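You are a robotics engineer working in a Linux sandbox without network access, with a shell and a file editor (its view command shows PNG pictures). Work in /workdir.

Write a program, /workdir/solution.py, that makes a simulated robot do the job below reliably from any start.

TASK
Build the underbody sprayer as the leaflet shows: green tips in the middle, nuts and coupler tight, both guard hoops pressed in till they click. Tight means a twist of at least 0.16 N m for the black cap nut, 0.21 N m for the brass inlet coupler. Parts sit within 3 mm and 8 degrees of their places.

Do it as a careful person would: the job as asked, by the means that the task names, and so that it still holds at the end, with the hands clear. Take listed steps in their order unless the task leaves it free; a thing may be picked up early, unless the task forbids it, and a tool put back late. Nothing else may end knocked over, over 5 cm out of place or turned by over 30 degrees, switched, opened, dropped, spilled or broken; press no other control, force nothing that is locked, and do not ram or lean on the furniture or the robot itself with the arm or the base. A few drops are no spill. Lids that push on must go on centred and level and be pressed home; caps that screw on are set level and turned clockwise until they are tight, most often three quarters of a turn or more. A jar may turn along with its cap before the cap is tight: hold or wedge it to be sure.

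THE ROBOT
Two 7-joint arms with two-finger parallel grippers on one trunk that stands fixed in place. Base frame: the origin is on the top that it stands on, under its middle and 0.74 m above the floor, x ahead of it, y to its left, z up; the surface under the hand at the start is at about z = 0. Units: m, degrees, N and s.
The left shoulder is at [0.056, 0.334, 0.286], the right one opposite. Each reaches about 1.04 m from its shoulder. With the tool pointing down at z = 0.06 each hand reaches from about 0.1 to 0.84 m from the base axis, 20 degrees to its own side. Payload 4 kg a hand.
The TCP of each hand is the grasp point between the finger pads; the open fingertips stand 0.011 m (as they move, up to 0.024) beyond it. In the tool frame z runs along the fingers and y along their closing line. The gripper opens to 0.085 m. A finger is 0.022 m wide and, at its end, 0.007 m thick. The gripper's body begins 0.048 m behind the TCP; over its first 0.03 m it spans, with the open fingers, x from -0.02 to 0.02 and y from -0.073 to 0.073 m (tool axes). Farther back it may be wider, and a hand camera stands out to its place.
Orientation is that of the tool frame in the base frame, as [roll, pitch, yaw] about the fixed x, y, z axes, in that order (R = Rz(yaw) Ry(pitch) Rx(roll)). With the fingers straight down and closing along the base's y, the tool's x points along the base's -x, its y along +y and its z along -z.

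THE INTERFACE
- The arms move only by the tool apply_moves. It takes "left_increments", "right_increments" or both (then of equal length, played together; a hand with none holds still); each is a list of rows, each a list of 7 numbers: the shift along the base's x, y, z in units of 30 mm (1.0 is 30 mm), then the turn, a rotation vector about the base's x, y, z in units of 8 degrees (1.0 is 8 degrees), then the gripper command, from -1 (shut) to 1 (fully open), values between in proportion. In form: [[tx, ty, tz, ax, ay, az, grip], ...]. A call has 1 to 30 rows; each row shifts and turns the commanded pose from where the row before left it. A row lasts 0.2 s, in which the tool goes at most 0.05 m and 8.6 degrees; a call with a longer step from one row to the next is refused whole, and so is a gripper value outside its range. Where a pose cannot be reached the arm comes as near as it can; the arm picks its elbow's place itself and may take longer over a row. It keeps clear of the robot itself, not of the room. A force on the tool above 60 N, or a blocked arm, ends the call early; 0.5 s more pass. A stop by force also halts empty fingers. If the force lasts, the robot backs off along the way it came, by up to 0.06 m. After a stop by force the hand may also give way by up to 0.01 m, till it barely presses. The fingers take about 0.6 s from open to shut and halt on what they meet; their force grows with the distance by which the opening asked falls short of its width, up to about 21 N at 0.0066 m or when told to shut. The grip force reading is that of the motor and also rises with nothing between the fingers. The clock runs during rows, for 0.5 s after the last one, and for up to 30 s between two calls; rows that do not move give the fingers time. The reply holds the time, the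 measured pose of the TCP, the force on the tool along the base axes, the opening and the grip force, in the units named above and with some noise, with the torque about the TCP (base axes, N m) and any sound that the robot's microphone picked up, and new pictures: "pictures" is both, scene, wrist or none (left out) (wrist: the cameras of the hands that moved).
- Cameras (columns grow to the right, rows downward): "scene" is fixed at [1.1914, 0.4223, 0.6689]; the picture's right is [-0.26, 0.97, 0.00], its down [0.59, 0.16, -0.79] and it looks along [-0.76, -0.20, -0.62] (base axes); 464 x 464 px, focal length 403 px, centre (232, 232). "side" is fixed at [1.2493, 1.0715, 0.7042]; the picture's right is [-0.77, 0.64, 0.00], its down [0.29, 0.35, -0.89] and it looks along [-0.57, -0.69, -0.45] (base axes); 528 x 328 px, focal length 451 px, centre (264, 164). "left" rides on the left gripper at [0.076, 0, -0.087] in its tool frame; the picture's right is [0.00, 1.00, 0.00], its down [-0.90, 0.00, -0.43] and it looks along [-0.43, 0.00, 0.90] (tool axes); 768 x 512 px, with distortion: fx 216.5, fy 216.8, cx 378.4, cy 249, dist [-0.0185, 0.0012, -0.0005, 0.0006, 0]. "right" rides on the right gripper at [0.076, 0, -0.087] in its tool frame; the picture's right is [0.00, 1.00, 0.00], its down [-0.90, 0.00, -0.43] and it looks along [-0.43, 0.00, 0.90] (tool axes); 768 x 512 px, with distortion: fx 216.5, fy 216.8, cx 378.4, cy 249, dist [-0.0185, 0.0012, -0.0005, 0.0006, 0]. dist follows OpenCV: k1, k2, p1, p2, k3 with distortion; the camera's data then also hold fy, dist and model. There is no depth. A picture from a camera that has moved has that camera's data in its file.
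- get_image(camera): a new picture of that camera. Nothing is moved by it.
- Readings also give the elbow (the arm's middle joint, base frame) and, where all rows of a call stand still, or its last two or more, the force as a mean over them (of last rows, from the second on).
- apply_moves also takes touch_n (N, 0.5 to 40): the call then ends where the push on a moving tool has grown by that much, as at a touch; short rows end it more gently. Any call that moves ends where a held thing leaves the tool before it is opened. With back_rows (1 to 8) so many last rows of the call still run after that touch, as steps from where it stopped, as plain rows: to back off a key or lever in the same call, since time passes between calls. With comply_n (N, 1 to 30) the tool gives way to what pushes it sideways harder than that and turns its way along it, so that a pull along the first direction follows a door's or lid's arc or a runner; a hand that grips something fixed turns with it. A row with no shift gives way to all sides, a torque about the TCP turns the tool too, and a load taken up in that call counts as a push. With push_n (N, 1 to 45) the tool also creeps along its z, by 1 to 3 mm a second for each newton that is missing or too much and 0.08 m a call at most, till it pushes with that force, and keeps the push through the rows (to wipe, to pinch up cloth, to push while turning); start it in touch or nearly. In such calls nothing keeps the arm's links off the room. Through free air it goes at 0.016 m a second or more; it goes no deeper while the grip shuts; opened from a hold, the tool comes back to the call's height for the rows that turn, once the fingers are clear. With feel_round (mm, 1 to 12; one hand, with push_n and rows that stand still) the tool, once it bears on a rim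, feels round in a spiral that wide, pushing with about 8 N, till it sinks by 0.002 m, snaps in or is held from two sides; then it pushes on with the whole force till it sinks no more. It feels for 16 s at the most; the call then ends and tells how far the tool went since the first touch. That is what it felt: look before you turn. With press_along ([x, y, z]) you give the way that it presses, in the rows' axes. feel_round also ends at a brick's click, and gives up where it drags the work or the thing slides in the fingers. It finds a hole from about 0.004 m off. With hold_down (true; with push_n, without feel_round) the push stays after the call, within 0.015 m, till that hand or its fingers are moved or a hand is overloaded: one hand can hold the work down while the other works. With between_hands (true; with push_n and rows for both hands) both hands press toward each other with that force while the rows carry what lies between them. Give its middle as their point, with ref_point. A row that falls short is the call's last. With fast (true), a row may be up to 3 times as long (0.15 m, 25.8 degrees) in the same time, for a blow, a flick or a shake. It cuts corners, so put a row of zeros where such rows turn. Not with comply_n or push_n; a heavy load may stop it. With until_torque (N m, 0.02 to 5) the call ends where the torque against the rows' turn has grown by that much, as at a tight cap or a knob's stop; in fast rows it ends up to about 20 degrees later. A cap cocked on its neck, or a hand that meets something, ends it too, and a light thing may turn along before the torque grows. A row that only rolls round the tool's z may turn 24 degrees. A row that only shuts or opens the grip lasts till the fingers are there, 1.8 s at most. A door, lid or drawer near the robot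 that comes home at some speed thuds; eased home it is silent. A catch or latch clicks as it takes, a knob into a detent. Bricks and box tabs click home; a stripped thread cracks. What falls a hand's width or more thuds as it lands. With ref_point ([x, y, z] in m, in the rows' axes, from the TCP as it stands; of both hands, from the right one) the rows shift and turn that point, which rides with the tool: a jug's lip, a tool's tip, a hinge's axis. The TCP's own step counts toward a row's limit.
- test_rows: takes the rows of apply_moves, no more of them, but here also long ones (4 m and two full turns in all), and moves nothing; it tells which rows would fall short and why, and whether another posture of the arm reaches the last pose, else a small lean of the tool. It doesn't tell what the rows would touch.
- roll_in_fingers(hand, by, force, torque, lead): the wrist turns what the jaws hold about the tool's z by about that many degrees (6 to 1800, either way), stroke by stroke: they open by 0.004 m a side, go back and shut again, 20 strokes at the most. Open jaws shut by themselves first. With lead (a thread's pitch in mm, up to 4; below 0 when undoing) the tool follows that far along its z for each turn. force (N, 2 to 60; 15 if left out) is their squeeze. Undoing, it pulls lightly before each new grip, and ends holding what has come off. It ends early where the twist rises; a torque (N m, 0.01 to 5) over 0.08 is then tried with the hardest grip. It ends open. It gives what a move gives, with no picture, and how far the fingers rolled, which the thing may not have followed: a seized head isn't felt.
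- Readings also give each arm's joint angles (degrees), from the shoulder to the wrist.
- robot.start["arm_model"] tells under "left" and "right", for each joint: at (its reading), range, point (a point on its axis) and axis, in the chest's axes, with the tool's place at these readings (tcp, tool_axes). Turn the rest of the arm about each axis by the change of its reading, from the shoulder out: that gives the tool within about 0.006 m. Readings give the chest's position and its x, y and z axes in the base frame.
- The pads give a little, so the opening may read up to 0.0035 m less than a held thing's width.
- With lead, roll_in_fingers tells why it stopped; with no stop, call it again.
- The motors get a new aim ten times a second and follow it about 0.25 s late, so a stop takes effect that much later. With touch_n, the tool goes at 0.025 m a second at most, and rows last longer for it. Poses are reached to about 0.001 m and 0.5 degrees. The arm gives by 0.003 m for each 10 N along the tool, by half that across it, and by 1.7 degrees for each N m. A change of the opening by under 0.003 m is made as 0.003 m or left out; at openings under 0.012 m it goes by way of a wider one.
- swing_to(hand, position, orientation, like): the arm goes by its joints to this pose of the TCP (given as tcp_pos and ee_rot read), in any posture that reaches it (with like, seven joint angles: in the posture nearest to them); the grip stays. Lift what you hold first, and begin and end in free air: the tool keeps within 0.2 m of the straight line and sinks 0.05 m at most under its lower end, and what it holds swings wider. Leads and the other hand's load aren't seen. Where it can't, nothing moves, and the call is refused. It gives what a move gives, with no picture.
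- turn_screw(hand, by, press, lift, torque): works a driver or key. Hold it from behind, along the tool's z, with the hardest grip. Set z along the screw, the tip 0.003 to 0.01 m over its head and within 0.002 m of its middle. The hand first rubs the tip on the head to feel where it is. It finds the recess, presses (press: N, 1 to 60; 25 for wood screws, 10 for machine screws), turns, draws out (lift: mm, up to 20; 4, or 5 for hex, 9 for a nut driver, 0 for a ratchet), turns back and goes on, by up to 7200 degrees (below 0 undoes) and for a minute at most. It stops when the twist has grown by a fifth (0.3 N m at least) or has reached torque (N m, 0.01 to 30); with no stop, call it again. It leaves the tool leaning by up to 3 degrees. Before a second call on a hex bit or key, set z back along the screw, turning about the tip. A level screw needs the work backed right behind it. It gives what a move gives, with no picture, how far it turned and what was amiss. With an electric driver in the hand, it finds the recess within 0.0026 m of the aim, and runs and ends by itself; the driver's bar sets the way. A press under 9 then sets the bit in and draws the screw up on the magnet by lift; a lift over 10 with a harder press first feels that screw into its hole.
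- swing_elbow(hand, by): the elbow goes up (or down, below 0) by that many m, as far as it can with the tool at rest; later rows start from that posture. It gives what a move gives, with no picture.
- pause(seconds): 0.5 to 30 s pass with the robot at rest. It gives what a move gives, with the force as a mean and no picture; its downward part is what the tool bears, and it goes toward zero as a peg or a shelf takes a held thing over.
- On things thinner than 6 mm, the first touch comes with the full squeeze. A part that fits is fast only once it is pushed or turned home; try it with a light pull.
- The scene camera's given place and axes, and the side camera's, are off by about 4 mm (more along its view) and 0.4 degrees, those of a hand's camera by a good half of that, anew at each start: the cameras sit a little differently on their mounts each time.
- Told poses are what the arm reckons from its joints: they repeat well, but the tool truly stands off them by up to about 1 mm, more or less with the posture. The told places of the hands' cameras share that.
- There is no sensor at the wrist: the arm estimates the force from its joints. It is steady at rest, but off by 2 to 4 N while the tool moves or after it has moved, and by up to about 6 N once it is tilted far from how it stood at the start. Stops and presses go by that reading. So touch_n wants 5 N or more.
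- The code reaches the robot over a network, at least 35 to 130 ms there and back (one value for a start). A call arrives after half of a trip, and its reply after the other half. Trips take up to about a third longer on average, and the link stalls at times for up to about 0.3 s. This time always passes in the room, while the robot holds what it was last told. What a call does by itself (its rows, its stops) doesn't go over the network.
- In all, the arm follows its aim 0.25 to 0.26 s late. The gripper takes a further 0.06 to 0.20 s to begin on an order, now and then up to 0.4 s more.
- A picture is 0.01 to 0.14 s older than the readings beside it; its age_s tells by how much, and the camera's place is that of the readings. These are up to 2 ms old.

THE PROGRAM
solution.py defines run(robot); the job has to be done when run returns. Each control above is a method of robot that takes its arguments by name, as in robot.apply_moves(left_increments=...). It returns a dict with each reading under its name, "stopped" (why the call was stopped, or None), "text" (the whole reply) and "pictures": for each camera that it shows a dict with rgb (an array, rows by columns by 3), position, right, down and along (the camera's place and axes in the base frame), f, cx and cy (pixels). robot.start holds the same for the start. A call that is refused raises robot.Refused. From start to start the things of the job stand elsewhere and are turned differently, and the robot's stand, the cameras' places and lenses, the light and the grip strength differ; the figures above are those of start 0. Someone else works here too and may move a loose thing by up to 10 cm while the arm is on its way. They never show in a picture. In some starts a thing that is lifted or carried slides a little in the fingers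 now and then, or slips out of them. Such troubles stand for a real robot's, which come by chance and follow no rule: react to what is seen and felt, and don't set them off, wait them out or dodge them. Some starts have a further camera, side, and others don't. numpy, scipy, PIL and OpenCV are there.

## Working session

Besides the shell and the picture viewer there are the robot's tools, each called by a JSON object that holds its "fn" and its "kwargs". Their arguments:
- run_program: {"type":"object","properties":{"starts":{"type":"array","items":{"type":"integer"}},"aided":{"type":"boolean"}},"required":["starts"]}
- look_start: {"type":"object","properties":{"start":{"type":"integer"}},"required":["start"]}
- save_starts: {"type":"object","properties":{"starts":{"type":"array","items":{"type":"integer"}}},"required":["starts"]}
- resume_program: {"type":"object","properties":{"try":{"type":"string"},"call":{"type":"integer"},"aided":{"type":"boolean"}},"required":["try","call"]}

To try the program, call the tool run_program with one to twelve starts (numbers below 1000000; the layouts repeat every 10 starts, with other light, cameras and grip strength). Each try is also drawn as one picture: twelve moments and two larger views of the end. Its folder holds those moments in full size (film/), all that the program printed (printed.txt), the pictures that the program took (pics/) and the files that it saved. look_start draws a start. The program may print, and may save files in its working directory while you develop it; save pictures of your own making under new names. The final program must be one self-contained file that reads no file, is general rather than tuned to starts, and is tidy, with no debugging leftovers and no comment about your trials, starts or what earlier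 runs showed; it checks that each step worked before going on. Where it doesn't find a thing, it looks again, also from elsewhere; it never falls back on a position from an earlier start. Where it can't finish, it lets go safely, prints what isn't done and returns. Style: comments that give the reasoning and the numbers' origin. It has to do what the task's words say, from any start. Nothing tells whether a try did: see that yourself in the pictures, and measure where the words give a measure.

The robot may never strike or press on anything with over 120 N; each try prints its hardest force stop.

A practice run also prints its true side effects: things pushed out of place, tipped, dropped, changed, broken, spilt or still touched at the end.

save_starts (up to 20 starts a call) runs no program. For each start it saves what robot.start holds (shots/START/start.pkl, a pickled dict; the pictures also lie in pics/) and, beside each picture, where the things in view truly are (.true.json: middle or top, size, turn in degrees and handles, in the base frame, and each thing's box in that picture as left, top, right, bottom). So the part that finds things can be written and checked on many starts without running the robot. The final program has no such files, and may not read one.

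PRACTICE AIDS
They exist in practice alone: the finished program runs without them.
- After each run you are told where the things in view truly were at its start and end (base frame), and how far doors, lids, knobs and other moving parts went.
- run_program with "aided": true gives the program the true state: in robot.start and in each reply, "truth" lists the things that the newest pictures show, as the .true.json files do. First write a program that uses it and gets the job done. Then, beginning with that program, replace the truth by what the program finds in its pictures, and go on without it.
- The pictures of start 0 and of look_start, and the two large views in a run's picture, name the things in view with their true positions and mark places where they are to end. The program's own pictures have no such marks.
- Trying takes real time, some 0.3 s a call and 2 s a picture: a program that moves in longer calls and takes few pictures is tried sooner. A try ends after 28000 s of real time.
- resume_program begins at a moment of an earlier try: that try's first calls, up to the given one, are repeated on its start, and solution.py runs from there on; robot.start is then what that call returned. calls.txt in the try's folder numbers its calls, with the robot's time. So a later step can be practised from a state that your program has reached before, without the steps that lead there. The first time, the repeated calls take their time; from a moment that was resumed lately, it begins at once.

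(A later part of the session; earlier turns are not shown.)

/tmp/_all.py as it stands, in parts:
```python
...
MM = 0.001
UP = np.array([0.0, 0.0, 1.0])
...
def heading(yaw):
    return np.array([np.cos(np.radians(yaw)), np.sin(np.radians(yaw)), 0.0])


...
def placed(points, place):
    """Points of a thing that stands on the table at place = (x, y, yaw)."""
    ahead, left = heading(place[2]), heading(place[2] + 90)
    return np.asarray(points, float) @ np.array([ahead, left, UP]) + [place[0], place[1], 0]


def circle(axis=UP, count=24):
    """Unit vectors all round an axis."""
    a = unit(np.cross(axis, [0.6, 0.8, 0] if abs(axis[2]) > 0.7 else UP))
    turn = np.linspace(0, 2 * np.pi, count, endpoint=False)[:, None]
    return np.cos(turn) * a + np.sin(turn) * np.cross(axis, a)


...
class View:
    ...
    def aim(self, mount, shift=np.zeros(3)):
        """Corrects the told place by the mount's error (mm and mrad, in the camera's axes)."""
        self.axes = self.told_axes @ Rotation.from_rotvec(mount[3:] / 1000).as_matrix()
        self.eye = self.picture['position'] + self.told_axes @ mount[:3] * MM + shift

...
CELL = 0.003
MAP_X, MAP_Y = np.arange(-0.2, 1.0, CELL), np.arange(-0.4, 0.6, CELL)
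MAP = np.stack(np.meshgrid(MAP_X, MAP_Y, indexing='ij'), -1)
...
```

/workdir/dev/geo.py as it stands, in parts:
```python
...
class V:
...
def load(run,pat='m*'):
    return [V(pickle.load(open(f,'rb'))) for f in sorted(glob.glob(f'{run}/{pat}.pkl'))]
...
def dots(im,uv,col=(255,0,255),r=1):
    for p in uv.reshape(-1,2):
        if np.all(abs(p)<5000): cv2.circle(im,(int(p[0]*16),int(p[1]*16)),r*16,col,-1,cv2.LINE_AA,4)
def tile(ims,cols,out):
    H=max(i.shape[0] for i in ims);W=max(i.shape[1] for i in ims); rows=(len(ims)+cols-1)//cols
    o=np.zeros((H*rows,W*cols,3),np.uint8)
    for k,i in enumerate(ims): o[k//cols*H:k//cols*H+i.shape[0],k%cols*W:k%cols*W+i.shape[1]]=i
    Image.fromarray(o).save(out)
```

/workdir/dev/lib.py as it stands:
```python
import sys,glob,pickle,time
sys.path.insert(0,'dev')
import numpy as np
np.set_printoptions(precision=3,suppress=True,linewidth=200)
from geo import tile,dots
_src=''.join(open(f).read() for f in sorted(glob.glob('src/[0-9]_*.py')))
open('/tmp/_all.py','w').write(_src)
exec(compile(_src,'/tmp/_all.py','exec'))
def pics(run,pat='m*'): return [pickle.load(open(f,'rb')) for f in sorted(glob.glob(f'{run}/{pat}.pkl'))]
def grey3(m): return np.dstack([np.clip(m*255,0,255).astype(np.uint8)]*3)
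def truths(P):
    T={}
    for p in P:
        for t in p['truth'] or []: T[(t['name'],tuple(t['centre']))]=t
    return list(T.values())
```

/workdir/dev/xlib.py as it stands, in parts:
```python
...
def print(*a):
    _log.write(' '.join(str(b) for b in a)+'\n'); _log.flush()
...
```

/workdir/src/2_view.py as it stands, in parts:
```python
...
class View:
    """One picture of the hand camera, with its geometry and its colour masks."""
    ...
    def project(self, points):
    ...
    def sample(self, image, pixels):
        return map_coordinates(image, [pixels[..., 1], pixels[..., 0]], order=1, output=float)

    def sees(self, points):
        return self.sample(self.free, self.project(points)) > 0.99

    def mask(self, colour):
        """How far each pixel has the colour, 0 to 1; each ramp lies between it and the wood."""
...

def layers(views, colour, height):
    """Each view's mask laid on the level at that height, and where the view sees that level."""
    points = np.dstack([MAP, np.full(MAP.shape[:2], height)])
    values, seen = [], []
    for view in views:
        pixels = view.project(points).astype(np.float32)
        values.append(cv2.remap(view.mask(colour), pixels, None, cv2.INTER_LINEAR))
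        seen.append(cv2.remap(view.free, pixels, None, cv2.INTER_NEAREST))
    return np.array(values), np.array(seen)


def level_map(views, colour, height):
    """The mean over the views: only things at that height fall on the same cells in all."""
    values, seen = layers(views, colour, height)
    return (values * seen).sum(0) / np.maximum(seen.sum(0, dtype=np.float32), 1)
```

View /workdir/v/a.png

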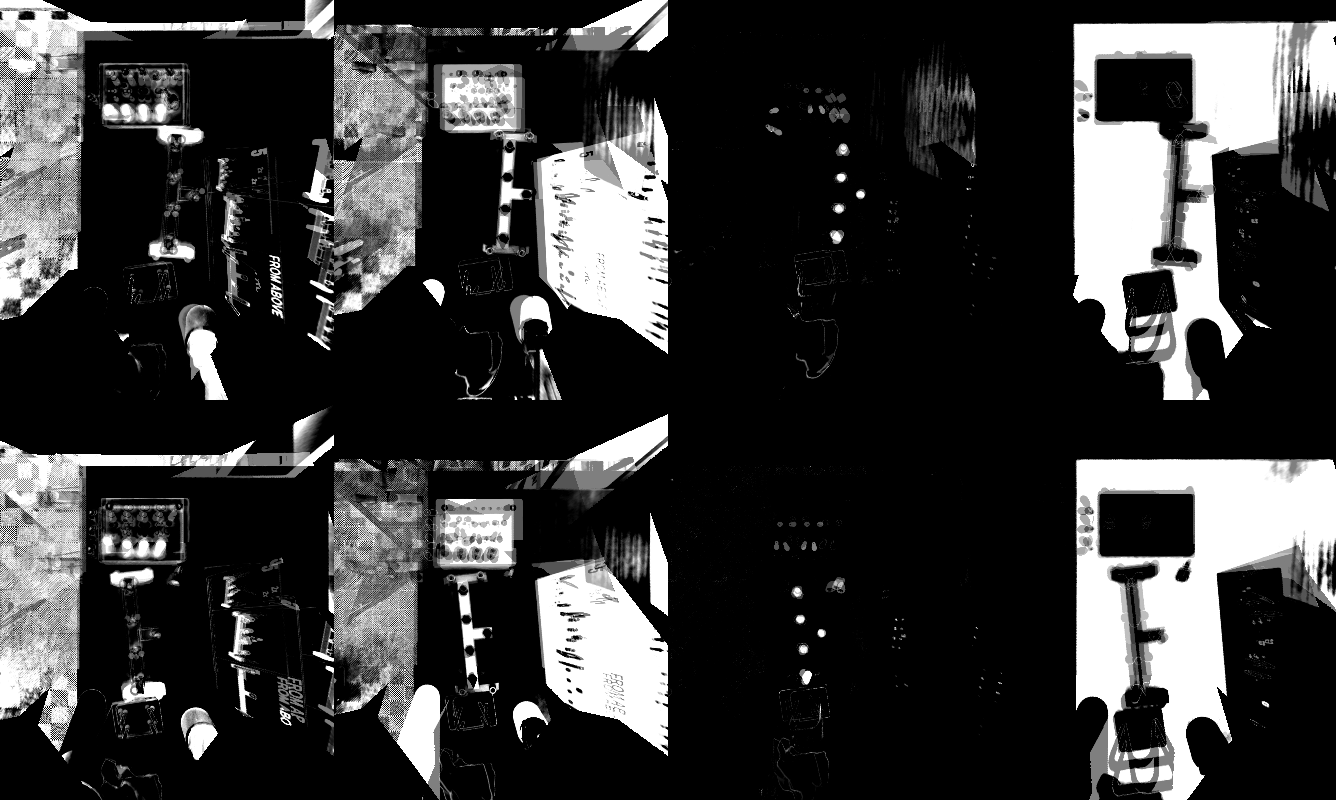

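```bash
cd /workdir; cat > /tmp/t.py <<'E'
exec(open('dev/lib.py').read())
ims=[]
for s,k,z in ((20,4,.014),(23,5,.014),(26,4,.014),(28,4,.014)):
    P=pics(f'runs/006_start{s}'); v=View(P[k],np.zeros(6))
    X=np.arange(.83,.61,-.0004);Y=np.arange(.33,.01,-.0004)
    G=np.stack(np.meshgrid(X,Y,indexing='ij'),-1); px=v.project(np.dstack([G,np.full(G.shape[:2],z)])).astype(np.float32)
    ims.append(cv2.remap(v.picture['rgb'],px,None,cv2.INTER_CUBIC))
tile(ims,2,'v/a.png')
E
python3 /tmp/t.py
```

```text
(no output)
```

View /workdir/v/a.png

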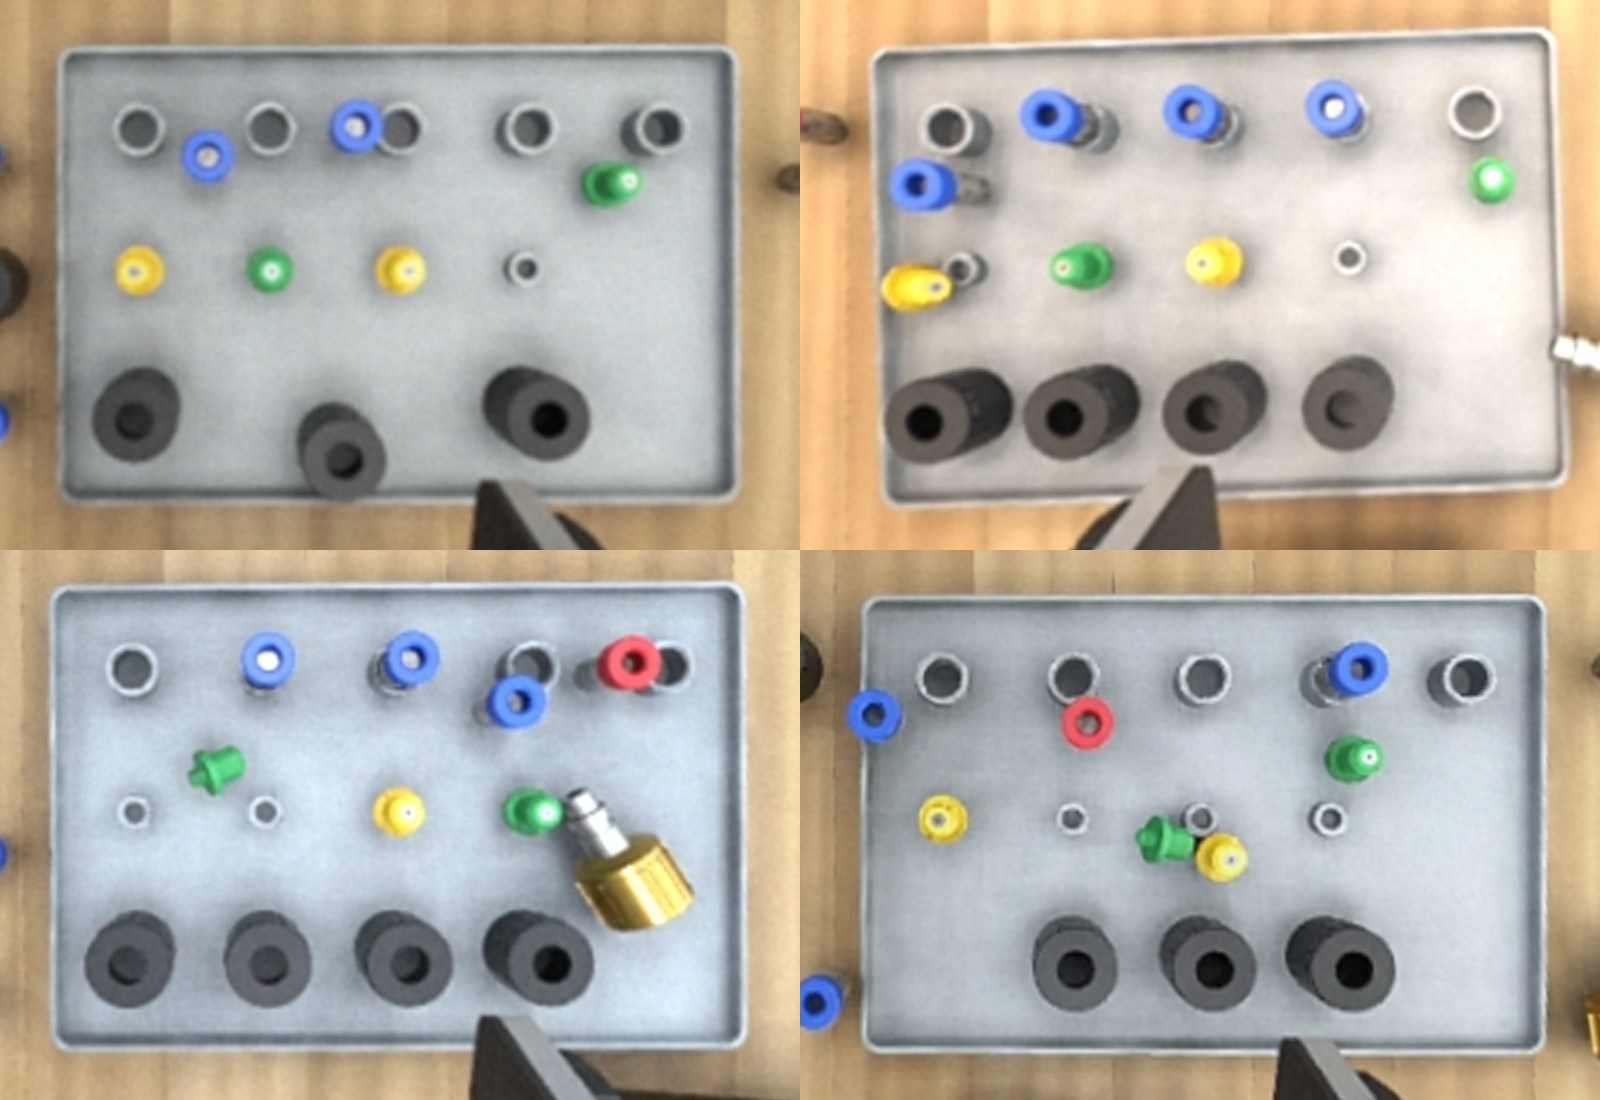

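```bash
cd /workdir; cat > src/3_fixtures.py <<'E'


# ---------------------------------------------------------------- the bar and the tray

# Each has its own frame on the table; the sizes are measured in the hand camera's pictures.
PORTS = [(-132, -12), (-46, -12), (46, -12), (132, -12), (0, 46)]   # the last is the inlet
PORT_TOP, SOCKET_TOP, FOOT_X, SOCKET_Y = 78, 44, 178, 45
SOCKETS = [(x, y) for x in (-FOOT_X, FOOT_X) for y in (-SOCKET_Y, SOCKET_Y)]
TRAY_HALF, TRAY_FLOOR, RIM_TOP = (90, 135.5), 4, 12   # to the middle of the rim
STRAINER_RINGS = [(58, y) for y in (-104, -52, 0, 52, 104)]
TIP_RINGS = [(2, y) for y in (-52, 0, 52, 104)]


def ring_edge(x, y, z, radius):
    """An edge is a list of rows: point, normal toward its bright side, 1 if a wall is below."""
    normals = circle(count=20)
    return np.c_[(radius * normals + [x, y, z]) * MM, normals, np.zeros(20)]


def box_edge(x, half, z, wall):
    rows = []
    for axis, sign in (0, 1), (0, -1), (1, 1), (1, -1):
        normal, side = sign * np.eye(3)[axis], np.eye(3)[1 - axis]
        for along in np.linspace(-0.85, 0.85, int(half[1 - axis] / 6) + 4) * half[1 - axis]:
            rows.append([*(normal * half[axis] + side * along + [x, 0, z]) * MM, *normal, wall])
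    return np.array(rows)


def round_box(half, count=5):
    steps = np.linspace(-0.8, 0.8, count)
    return ([(sign * half[0], t * half[1]) for sign in (-1, 1) for t in steps]
            + [(t * half[0], sign * half[1]) for sign in (-1, 1) for t in steps])


# Patterns list colour, height, weight and points; edges serve for the fine fit.
BAR_PATTERN = [
    ('black', 30, 1, [(x, y) for x in (-FOOT_X, FOOT_X) for y in (-58, -40, 12, 35, 58)]),
    ('grey', 50, 1, [(x, -12) for x in (-105, -75, -15, 15, 75, 105)] + [(0, 10), (0, 22)] * 2),
    ('brass', 70, 0.3, PORTS),
    ('wood', 0, 1, [(x, y) for x in (-120, -70, 70, 120) for y in (-55, 35)] + [(0, -55)] * 3),
]
BAR_EDGES = np.vstack([ring_edge(x, y, PORT_TOP, 7.95) for x, y in PORTS]
                      + [ring_edge(x, y, SOCKET_TOP - 0.7, 5.85) for x, y in SOCKETS]
                      + [box_edge(x, (12.8, 65.7), 30, 1) for x in (-FOOT_X, FOOT_X)])
TRAY_PATTERN = [('wood', 0, 1, round_box((102, 147))), ('wood', 0, -1, round_box((82, 127))),
                ('grey', 4, 0.5, round_box((30, 110)))]
TRAY_EDGES = np.vstack([box_edge(0, (88.5, 134), RIM_TOP, 0)]
                       + [ring_edge(x, y, 16, 7.8) for x, y in STRAINER_RINGS]
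                       + [ring_edge(x, y, 11, 4.2) for x, y in TIP_RINGS])


def search(views, pattern):
    """The place (x, y, yaw) where a pattern agrees best with the pictures."""
    border = 80
    maps = [np.pad(weight * level_map(views, colour, height * MM), border).astype(np.float32)
            for colour, height, weight, _ in pattern]
    maps = [cv2.GaussianBlur(level, (0, 0), 1) for level in maps]
    best = (-np.inf,)
    for yaw in range(-180, 180, 2):
        total = np.zeros(MAP.shape[:2], np.float32)
        for level, (*_, points) in zip(maps, pattern):
            shifts = placed(np.pad(points, ((0, 0), (0, 1))) * MM, (0, 0, yaw))[:, :2]
            for i, j in np.round(shifts / CELL).astype(int) + border:
                total += level[i:i + len(MAP_X), j:j + len(MAP_Y)]
        best = max(best, (total.max(), *MAP.reshape(-1, 2)[total.argmax()], yaw))
    return np.array(best[1:], float)


def trace(view, edges, place, reach):
    """Looks for the steepest rise in brightness within `reach` pixels across each edge point."""
    points, normals = placed(edges[:, :3], place), placed(edges[:, 3:6], (0, 0, place[2]))
    pixels = view.project(points)
    across = (view.project(points + np.cross(UP, normals) * 1e-4) - pixels)[:, ::-1] * [1, -1]
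    across *= np.sign(((view.project(points + normals * 1e-4) - pixels) * across).sum(1))[:, None]
    across /= np.linalg.norm(across, axis=1)[:, None] + 1e-12
    rays = points - view.eye
    distance = np.linalg.norm(rays, axis=1)
    usable = (view.sees(points) & (distance < 0.42) & (rays[:, 2] < -0.55 * distance)
              & ((edges[:, 6] == 0) | ((rays * normals).sum(1) > 0.1 * distance)))
    steps = np.arange(-reach - 1, reach + 1.1, 0.25)
    line = view.sample(view.light, pixels[:, None] + steps[:, None] * across[:, None])
    rise = line[:, 4:] - line[:, :-4]
    near_peak = np.clip(rise.argmax(1), 2, rise.shape[1] - 3)[:, None] + np.arange(-2, 3)
    weight = np.maximum(np.take_along_axis(rise, near_peak, 1), 0) ** 2 + 1e-12
    offset = (weight * steps[2:-2][near_peak]).sum(1) / weight.sum(1)
    found = usable & (rise.max(1) > 0.045)
    return edges[found, :3], (pixels + offset[:, None] * across)[found], across[found], usable.sum()


def fit_edges(views, edges, place, calibrate=False, reaches=(5, 3, 2, 1.5)):
    """Refines a place, and with `calibrate` the camera's mount as well.

    Returns the place, the mount and the share of the edges that lie where they should.
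    """
    def misfit(values):
        errors = []
        for index, (view, (points, pixels, across, _)) in enumerate(zip(views, traces)):
            if calibrate:
                view.aim(values[3:9], values[9 + 3 * index:12 + 3 * index] * MM)
            seen = view.project(placed(points, values[:3] * scale))
            errors.append(((seen - pixels) * across).sum(1) / 0.5)
        # What is known beforehand holds the rest: the mount is off by about 2.5 mm and 4 mrad,
        # each told pose by 0.4 mm.
        return np.concatenate(errors + [(values - first) / spread])

    scale = np.array([MM, MM, 1])
    spread = np.array([30, 30, 10] + ([2.5] * 3 + [4] * 3 + [0.4] * 3 * len(views)) * calibrate)
    values = first = np.r_[place / scale, np.zeros(len(spread) - 3)]
    for reach in reaches:
        traces = [trace(view, edges, values[:3] * scale, reach) for view in views]
        values = least_squares(misfit, values, loss='soft_l1', max_nfev=12, x_scale='jac').x
    close = (abs(misfit(values)[:-len(values)]) < 1.2).sum()
    return values[:3] * scale, values[3:9], close / max(sum(t[3] for t in traces), 1)


def find_tray(views):
    """Only the rings tell the tray's two long sides apart, so both ways round are fitted."""
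    place = search(views, TRAY_PATTERN)
    fits = [fit_edges(views, TRAY_EDGES, place + [0, 0, turn]) for turn in (0, 180)]
    place, _, share = max(fits, key=lambda fit: fit[2])
    return place, share
E
cat > /tmp/t.py <<'E'
exec(open('dev/lib.py').read())
out={}
for s in range(20,30):
    P=pics(f'runs/006_start{s}'); V=[View(p,np.zeros(6)) for p in P[:6]]
    T=[t for t in truths(P) if t['name']=='spray bar'][0]
    t0=time.time(); p0=search(V[:1],BAR_PATTERN); p1=search(V[:4],BAR_PATTERN); t1=time.time()
    p,m,sh=fit_edges(V[1:4],BAR_EDGES,p1,True); t2=time.time()
    for v in V: v.aim(m)
    pl=search(V,TRAY_PATTERN)
    f=[fit_edges(V[1:],TRAY_EDGES,pl+[0,0,a]) for a in (0,180)]
    print(s,T['centre'],T['yaw'],p0,p1,p*[1000,1000,1],m.round(1),round(sh,2),'%.1f %.1f'%(t1-t0,t2-t1)); print('      ',pl,[(a[0]*[1000,1000,1],round(a[2],2)) for a in f])
    out[s]=(p,m,max(f,key=lambda a:a[2])[0])
pickle.dump(out,open('/tmp/fix.pk','wb'))
E
python3 /tmp/t.py
```

```text
20 [0.39, 0.21, 0.039] 179.0 [   0.391    0.212 -180.   ] [   0.394    0.209 -180.   ] [ 389.973  209.325 -180.665] [-0.2 -0.2  0.7 -1.7  2.2  0.4] 0.74 0.8 0.1
       [0.721 0.167 0.   ] [(array([720.247, 170.312,  -0.024]), np.float64(0.41)), (array([720.986, 170.367, 180.591]), np.float64(0.11))]
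21 [0.405, 0.18, 0.039] -179.0 [   0.403    0.176 -180.   ] [   0.403    0.179 -180.   ] [ 404.639  179.796 -179.001] [-2.6  0.6 -3.7  1.2  0.   1.7] 0.8 0.7 0.1
       [   0.727    0.167 -180.   ] [(array([ 722.784,  170.647, -180.   ]), np.float64(0.16)), (array([719.594, 170.378,   0.087]), np.float64(0.52))]
22 [0.392, 0.236, 0.039] 18.0 [ 0.391  0.239 18.   ] [ 0.391  0.236 18.   ] [391.356 237.126  18.069] [ 0.7  2.1 -4.8  2.9  3.8 -2.1] 0.79 0.7 0.1
       [0.727 0.17  0.   ] [(array([719.757, 170.648,  -0.099]), np.float64(0.28)), (array([733.394, 170.401, 179.523]), np.float64(0.11))]
23 [0.41, 0.117, 0.039] -177.0 [   0.406    0.122 -174.   ] [   0.409    0.116 -176.   ] [ 410.137  114.937 -176.837] [ 1.7  0.7  1.9 -1.3  3.7  0.4] 0.76 0.6 0.1
       [   0.724    0.158 -176.   ] [(array([ 723.206,  160.112, -177.076]), np.float64(0.09)), (array([722.314, 160.062,   1.851]), np.float64(0.36))]
24 [0.408, 0.186, 0.039] -9.0 [ 0.406  0.191 -8.   ] [ 0.409  0.185 -8.   ] [408.731 186.632  -8.419] [ 1.   0.7 -4.  -1.5  3.4 -1.1] 0.76 0.7 0.3
       [0.727 0.167 0.   ] [(array([720.792, 170.807,   0.012]), np.float64(0.36)), (array([732.885, 169.21 , 181.541]), np.float64(0.08))]
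25 [0.401, 0.284, 0.039] 9.0 [0.397 0.281 8.   ] [0.397 0.281 8.   ] [400.575 283.165   9.094] [ 0.4 -1.9  1.1  1.2  0.3  0.9] 0.73 0.8 0.1
       [0.721 0.164 0.   ] [(array([719.576, 169.458,  -0.02 ]), np.float64(0.35)), (array([720.558, 169.356, 179.854]), np.float64(0.13))]
26 [0.416, 0.072, 0.039] 176.0 [  0.415   0.071 176.   ] [  0.418   0.071 176.   ] [416.2    72.391 175.951] [ 0.5  1.5  5.3 -3.8 -1.3 -1.8] 0.73 0.7 0.1
       [   0.727    0.173 -176.   ] [(array([ 726.771,  171.692, -176.357]), np.float64(0.09)), (array([720.319, 170.834,   0.462]), np.float64(0.3))]
27 [0.295, 0.189, 0.039] -174.0 [   0.298    0.191 -176.   ] [   0.295    0.188 -174.   ] [ 295.268  187.961 -173.953] [-3.3  1.  -2.4 -0.9  2.4  1.6] 0.82 0.6 0.1
       [ 0.625  0.167 -4.   ] [(array([620.349, 169.863,  -0.233]), np.float64(0.44)), (array([623.36 , 169.658, 179.579]), np.float64(0.14))]
28 [0.405, 0.258, 0.039] -17.0 [  0.403   0.254 -18.   ] [  0.403   0.257 -16.   ] [405.727 258.057 -16.796] [-0.5 -0.4  0.  -2.6 -3.4 -8.3] 0.81 0.6 0.1
       [0.724 0.17  4.   ] [(array([720.615, 170.465,   0.245]), np.float64(0.41)), (array([721.635, 169.578, 180.585]), np.float64(0.13))]
29 [0.404, 0.198, 0.039] 172.0 [  0.403   0.2   172.   ] [  0.406   0.197 172.   ] [404.176 199.585 171.842] [-0.6  0.9 -0.1  1.7 -0.1 -2.8] 0.8 0.6 0.1
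       [0.724 0.167 0.   ] [(array([720.082, 171.493,  -0.163]), np.float64(0.35)), (array([721.16 , 171.417, 180.519]), np.float64(0.1))]
```

```bash
cd /workdir; cat > /tmp/t.py <<'E'
exec(open('dev/lib.py').read())
F=pickle.load(open('/tmp/fix.pk','rb'))
D={s:[View(p,F[s][1]) for p in pics(f'runs/006_start{s}')[4:9]] for s in (20,21,22,24,25,27,28,29)}
g=np.array([88.5,134,12, 58,52,16,7.8, 2,11,4.2])
def edges(g):
    n=box_edge(0,(88.5,134),12,0); n[:,0]*=g[0]/88.5; n[:,1]*=g[1]/134; n[:,2]=g[2]/1000
    return np.vstack([n]+[ring_edge(g[3],k*g[4],g[5],g[6]) for k in (-2,-1,0,1,2)]+[ring_edge(g[7],k*g[4],g[8],g[9]) for k in (-1,0,1,2)])
x=np.r_[g,np.concatenate([F[s][2]*[1000,1000,1] for s in D])]
for reach in (4,3,2,2,1.5):
    E=edges(x[:10]); tr={}
    for i,s in enumerate(D):
        tr[s]=[]
        for v in D[s]:
            t=trace(v,E,x[10+3*i:13+3*i]*[MM,MM,1],reach)
            idx=[np.flatnonzero((E[:,:3]==p).all(1))[0] for p in t[0]]; tr[s].append((np.array(idx,int),t[1],t[2],t[3]))
    def res(x):
        E=edges(x[:10]); return np.concatenate([((v.project(placed(E[t[0],:3],x[10+3*i:13+3*i]*[MM,MM,1]))-t[1])*t[2]).sum(1)/.5 for i,s in enumerate(D) for v,t in zip(D[s],tr[s])])
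    r=least_squares(res,x,loss='soft_l1',max_nfev=10); x=r.x
    print(x[:10],(abs(r.fun)<1.2).sum()/sum(t[3] for s in D for t in tr[s]),len(r.fun)/sum(t[3] for s in D for t in tr[s]))
print(x[10:].reshape(-1,3))
ims=[]
for i,s in list(enumerate(D))[:2]:
    v=D[s][0]; im=cv2.resize(v.picture['rgb'],None,fx=4,fy=4,interpolation=cv2.INTER_CUBIC); px=v.project(placed(edges(x[:10])[:,:3],x[10+3*i:13+3*i]*[MM,MM,1]))*4+1.5; dots(im,px)
    a,b=px.min(0).astype(int)-20,px.max(0).astype(int)+20; ims.append(im[a[1]:b[1],a[0]:b[0]])
tile(ims,2,'v/a.png')
E
python3 /tmp/t.py
```

```text
[ 89.963 135.095  11.943  58.01   52.111  15.56    7.746   2.203  11.28    4.365] 0.5037843579869872 0.9325454786880892
[ 89.962 135.109  11.92   57.997  52.093  15.547   7.746   2.157  11.291   4.387] 0.5103916866506795 0.918998134825473
[ 89.963 135.108  11.915  57.993  52.084  15.544   7.742   2.117  11.286   4.317] 0.5170530242472688 0.8866240341060485
[ 89.962 135.101  11.924  57.999  52.084  15.545   7.741   2.113  11.268   4.303] 0.519589552238806 0.88659381663113
[ 89.962 135.093  11.932  57.997  52.078  15.554   7.73    2.08   11.25    4.298] 0.5208472092713468 0.8681230851205541
[[720.05  169.907   0.093]
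 [719.329 170.072   0.085]
 [719.087 171.66   -0.04 ]
 [720.481 171.019   0.116]
 [719.646 170.174   0.116]
 [620.181 169.661  -0.029]
 [720.061 170.58    0.346]
 [719.375 171.617  -0.114]]
```

View /workdir/v/a.png

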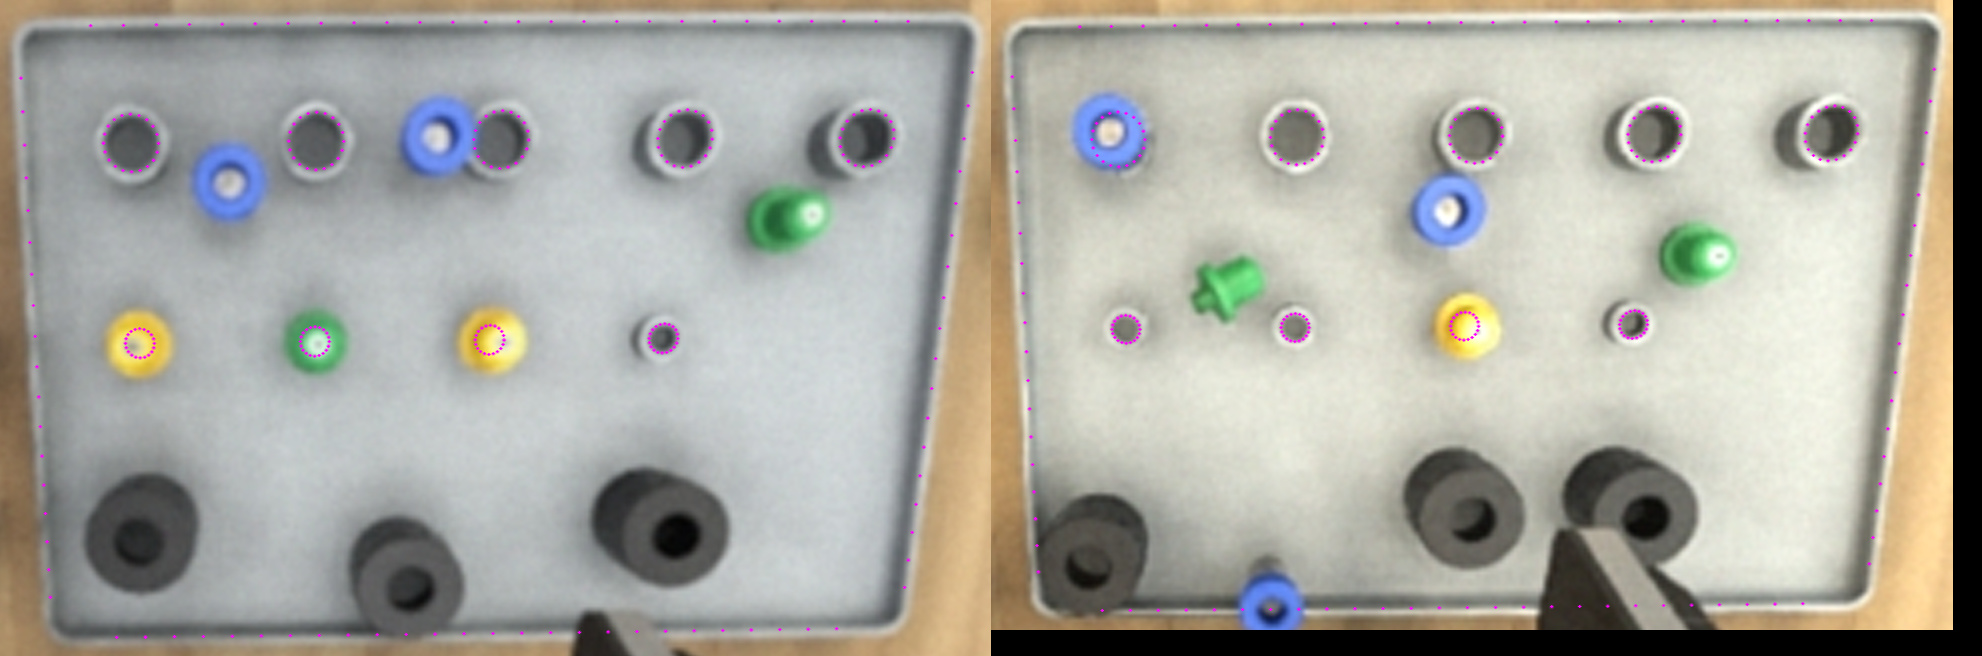

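```bash
cd /workdir; ls v | head -80; ls -la runs/003_start0/*.png runs/002_start6/*.png | head -30
```

```text
a.png
b.png
c.png
leaf1.png
leaf2.png
leaf3.png
scenes.png
-rw-r--r-- 1 agent agent  644862 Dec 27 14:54 runs/003_start0/bar1.png
-rw-r--r-- 1 agent agent  611091 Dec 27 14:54 runs/003_start0/bar2.png
-rw-r--r-- 1 agent agent  596076 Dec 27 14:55 runs/003_start0/bar3.png
-rw-r--r-- 1 agent agent  603053 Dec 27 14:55 runs/003_start0/bar4.png
-rw-r--r-- 1 agent agent  500780 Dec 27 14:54 runs/003_start0/coup1.png
-rw-r--r-- 1 agent agent 1360898 Jan  1  1970 runs/003_start0/film.png
-rw-r--r-- 1 agent agent  482093 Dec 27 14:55 runs/003_start0/hoop1.png
-rw-r--r-- 1 agent agent  461867 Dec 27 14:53 runs/003_start0/leaf1.png
-rw-r--r-- 1 agent agent  455553 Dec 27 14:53 runs/003_start0/leaf2.png
-rw-r--r-- 1 agent agent  451878 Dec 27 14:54 runs/003_start0/leaf3.png
-rw-r--r-- 1 agent agent  613951 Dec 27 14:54 runs/003_start0/tray1.png
-rw-r--r-- 1 agent agent  612408 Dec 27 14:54 runs/003_start0/tray2.png
-rw-r--r-- 1 agent agent  512994 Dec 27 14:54 runs/003_start0/tray3.pngls: cannot access 'runs/002_start6/*.png': No such file or directory
```

View /workdir/v/leaf1.png

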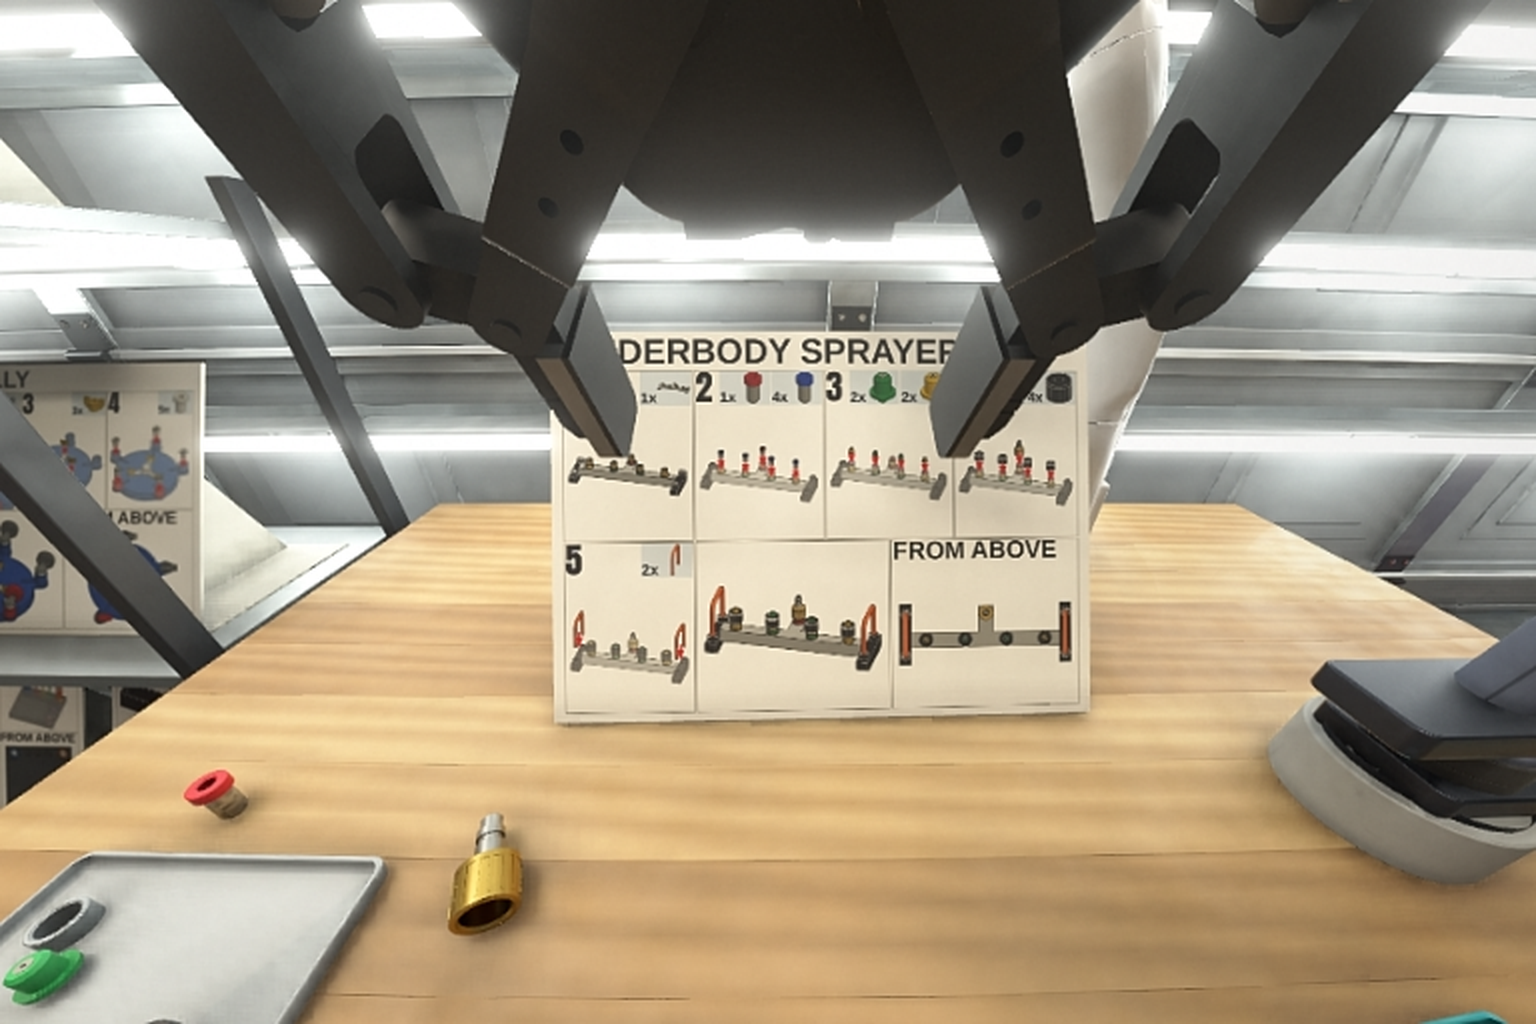

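```bash
cd /workdir; python3 - <<'E'
s=open('src/3_fixtures.py').read()
s=s.replace("TRAY_HALF, TRAY_FLOOR, RIM_TOP = (90, 135.5), 4, 12   # to the middle of the rim","TRAY_HALF, TRAY_FLOOR, RIM_TOP = (90, 135), 4, 12   # inside the rim")
s=s.replace("round_box((102, 147))), ('wood', 0, -1, round_box((82, 127))","round_box((100, 145))), ('wood', 0, -1, round_box((88, 133))")
s=s.replace("box_edge(0, (88.5, 134), RIM_TOP, 0)","box_edge(0, TRAY_HALF, RIM_TOP, 0)").replace("ring_edge(x, y, 16, 7.8)","ring_edge(x, y, 15.6, 7.75)").replace("ring_edge(x, y, 11, 4.2)","ring_edge(x, y, 11.3, 4.3)")
s=s.replace("calibrate=False, reaches=(5, 3, 2, 1.5)","calibrate=False, reaches=(6, 4, 2.5, 1.5)")
s+='''

def find_top(views):
    """The outline of the table's top, and a map of how far the nearest thing on it is."""
    values, seen = layers(views, 'wood', 0)
    wood = (level_map(views, 'wood', 0) > 0.3) & (((values > 0.6) & (seen > 0)).any(0))
    wood = cv2.morphologyEx(wood.astype(np.uint8), cv2.MORPH_OPEN, np.ones((3, 3), np.uint8))
    _, labels, stats, _ = cv2.connectedComponentsWithStats(wood)
    wood &= stats[labels, cv2.CC_STAT_AREA] > 500
    top = np.zeros_like(wood)
    cv2.fillConvexPoly(top, cv2.convexHull(cv2.findNonZero(wood)), 1)
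    return top, cv2.distanceTransform(wood, cv2.DIST_L2, 5) * CELL


def find_leaflet(views, room, tray):
    """The table's cells that the leaflet covers: the largest pale patch that is not the tray."""
    pale = (level_map(views, 'grey', 0) > 0.5) & (room == 0) & ~in_tray(MAP, tray, 0.012)
    pale &= MAP[..., 1] < tray[1]
    pale = cv2.morphologyEx(pale.astype(np.uint8), cv2.MORPH_CLOSE, np.ones((3, 3), np.uint8))
    pale = cv2.morphologyEx(pale, cv2.MORPH_OPEN, np.ones((15, 15), np.uint8))
    count, labels, stats, _ = cv2.connectedComponentsWithStats(pale)
    cover = np.zeros_like(pale)
    if count > 1:
        largest = (labels == 1 + stats[1:, cv2.CC_STAT_AREA].argmax()).astype(np.uint8)
        cv2.fillConvexPoly(cover, cv2.convexHull(cv2.findNonZero(largest)), 1)
    return cover


def in_tray(points, tray, margin=0.0):
    local = (points[..., :2] - tray[:2]) @ np.array([heading(tray[2]), heading(tray[2] + 90)]).T[:2]
    return (abs(local) < np.array(TRAY_HALF) * MM + margin).all(-1)
'''
open('src/3_fixtures.py','w').write(s)
s=open('src/2_view.py').read()
a=s.index('def layers')
s=s[:a]+'''def read_map(level, points):
    cells = [(points[..., 0] - MAP_X[0]) / CELL, (points[..., 1] - MAP_Y[0]) / CELL]
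    return map_coordinates(level, np.reshape(cells, (2, -1)), order=1,
                           output=float).reshape(points.shape[:-1])


def layers(views, colour, height):
    """Each view's mask laid on the level at that height, and its weight: near views count more."""
    points = np.dstack([MAP, np.full(MAP.shape[:2], height)])
    values, weights = [], []
    for view in views:
        pixels = view.project(points).astype(np.float32)
        values.append(cv2.remap(view.mask(colour), pixels, None, cv2.INTER_LINEAR))
        weights.append(cv2.remap(view.free, pixels, None, cv2.INTER_NEAREST)
                       / ((points - view.eye) ** 2).sum(-1) ** 2)
    return np.array(values), np.array(weights, np.float32)


def level_map(views, colour, height):
    """The mean over the views: only things at that height fall on the same cells in all."""
    values, weights = layers(views, colour, height)
    return (values * weights).sum(0) / (weights.sum(0) + 1e-6)
'''
open('src/2_view.py','w').write(s)
E
cat > /tmp/t.py <<'E'
exec(open('dev/lib.py').read())
out={};ims=[]
for s in range(20,30):
    P=pics(f'runs/006_start{s}'); V=[View(p,np.zeros(6)) for p in P[:6]]
    p1=search(V[:4],BAR_PATTERN)
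    p,m,sh=fit_edges(V[1:4],BAR_EDGES,p1,True)
    for v in V: v.aim(m)
    pl=search(V,TRAY_PATTERN)
    f=[fit_edges(V[1:],TRAY_EDGES,pl+[0,0,a]) for a in (0,180)]
    print(s,p*[1000,1000,1],m.round(1),round(sh,2),pl,[(a[0]*[1000,1000,1],round(a[2],2)) for a in f])
    tray=max(f,key=lambda a:a[2])[0]
    out[s]=(p,m,tray)
    top,room=find_top(V); lf=find_leaflet(V,room,tray)
    im=np.dstack([lf*160+top*60,np.clip(room*4000,0,255),level_map(V,'grey',0)*200]).astype(np.uint8)
    ims.append(im[::-1,::-1].copy())
tile(ims,5,'v/a.png')
pickle.dump(out,open('/tmp/fix.pk','wb'))
E
python3 /tmp/t.py
```

```text
20 [389.974 209.31  179.319] [-0.1 -0.2  0.7 -1.6  1.9  0.7] 0.74 [0.724 0.173 0.   ] [(array([720.029, 170.184,   0.044]), np.float64(0.55)), (array([719.889, 170.223, 180.412]), np.float64(0.17))]
21 [ 404.646  179.788 -179.002] [-2.6  0.6 -3.7  1.1  0.   1.6] 0.81 [0.721 0.173 0.   ] [(array([719.516, 170.359,   0.051]), np.float64(0.69)), (array([720.202, 170.432, 179.924]), np.float64(0.17))]
22 [391.38  237.11   18.093] [ 0.7  2.  -4.8  2.9  3.9 -2.4] 0.78 [0.721 0.173 0.   ] [(array([719.385, 170.71 ,  -0.07 ]), np.float64(0.35)), (array([718.799, 170.867, 180.048]), np.float64(0.16))]
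23 [ 410.13   114.935 -176.847] [ 1.7  0.7  1.9 -1.5  3.6  0.6] 0.76 [0.724 0.161 2.   ] [(array([721.905, 160.132,   1.771]), np.float64(0.48)), (array([721.851, 160.377, 182.053]), np.float64(0.16))]
24 [408.731 186.627  -8.414] [ 1.   0.7 -4.  -1.5  3.4 -1.2] 0.77 [0.724 0.17  0.   ] [(array([720.517, 170.716,   0.084]), np.float64(0.54)), (array([718.978, 170.562, 180.343]), np.float64(0.14))]
25 [400.582 283.133   9.098] [ 0.4 -1.8  1.2  1.7  0.3  1.2] 0.72 [   0.721    0.17  -180.   ] [(array([ 719.546,  169.152, -180.127]), np.float64(0.22)), (array([719.45 , 169.333,   0.003]), np.float64(0.53))]
26 [416.194  72.395 175.954] [ 0.5  1.5  5.3 -4.  -1.2 -2. ] 0.71 [0.724 0.173 0.   ] [(array([719.988, 171.222,   0.348]), np.float64(0.35)), (array([719.282, 171.346, 180.015]), np.float64(0.17))]
27 [ 295.255  187.959 -173.957] [-3.3  1.  -2.4 -0.9  2.3  1.6] 0.82 [   0.622    0.173 -180.   ] [(array([ 620.673,  169.614, -179.941]), np.float64(0.22)), (array([620.179, 169.69 ,  -0.07 ]), np.float64(0.63))]
28 [405.719 258.051 -16.795] [-0.5 -0.5  0.  -2.6 -3.5 -8.3] 0.79 [0.724 0.173 0.   ] [(array([720.521, 170.425,   0.267]), np.float64(0.46)), (array([721.45 , 170.137, 180.464]), np.float64(0.15))]
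29 [404.176 199.601 171.804] [-0.6  0.9 -0.1  1.8 -0.3 -2.2] 0.8 [   0.721    0.17  -180.   ] [(array([ 719.744,  171.375, -179.841]), np.float64(0.18)), (array([719.849, 171.389,  -0.13 ]), np.float64(0.55))]
```

View /workdir/v/a.png

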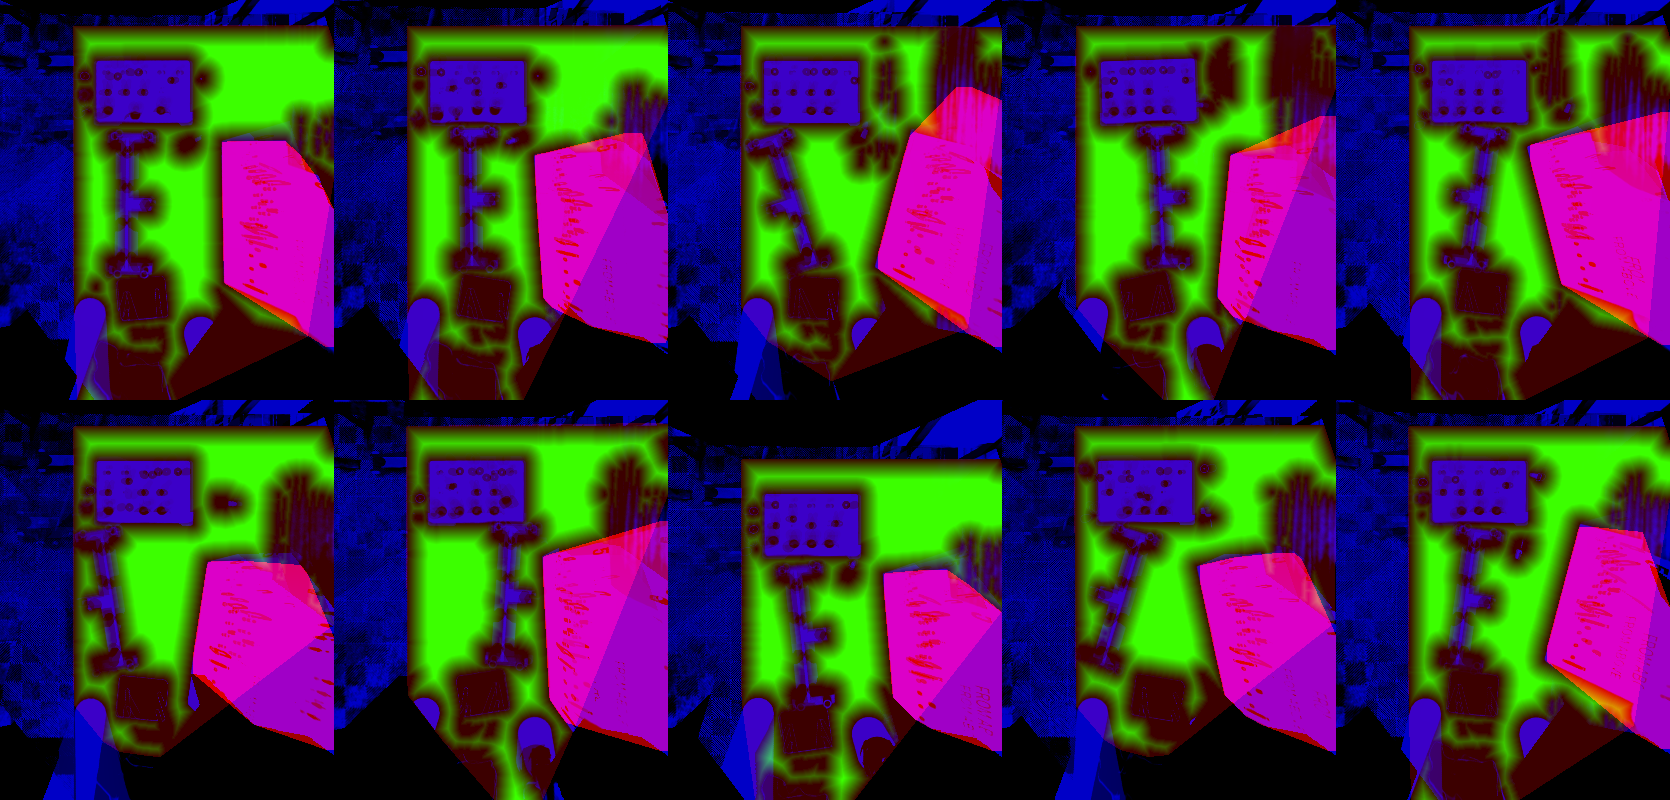

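```bash
cd /workdir; python3 - <<'E'
import pickle,cv2,numpy as np
from PIL import Image
ims=[]
for s in (0,5):
    d=pickle.load(open(f'shots/{s}/start.pkl','rb'))
    for c,box in (('scene',(0,60,200,300)),('side',(100,0,340,200))):
        if c in d['pictures']:
            im=Image.fromarray(d['pictures'][c]['rgb']).crop(box); ims.append(np.array(im.resize((im.size[0]*3,im.size[1]*3),Image.BICUBIC)))
import sys; sys.path.insert(0,'dev')
from geo import tile
tile(ims,2,'v/a.png')
E
```

```text
(no output)
```

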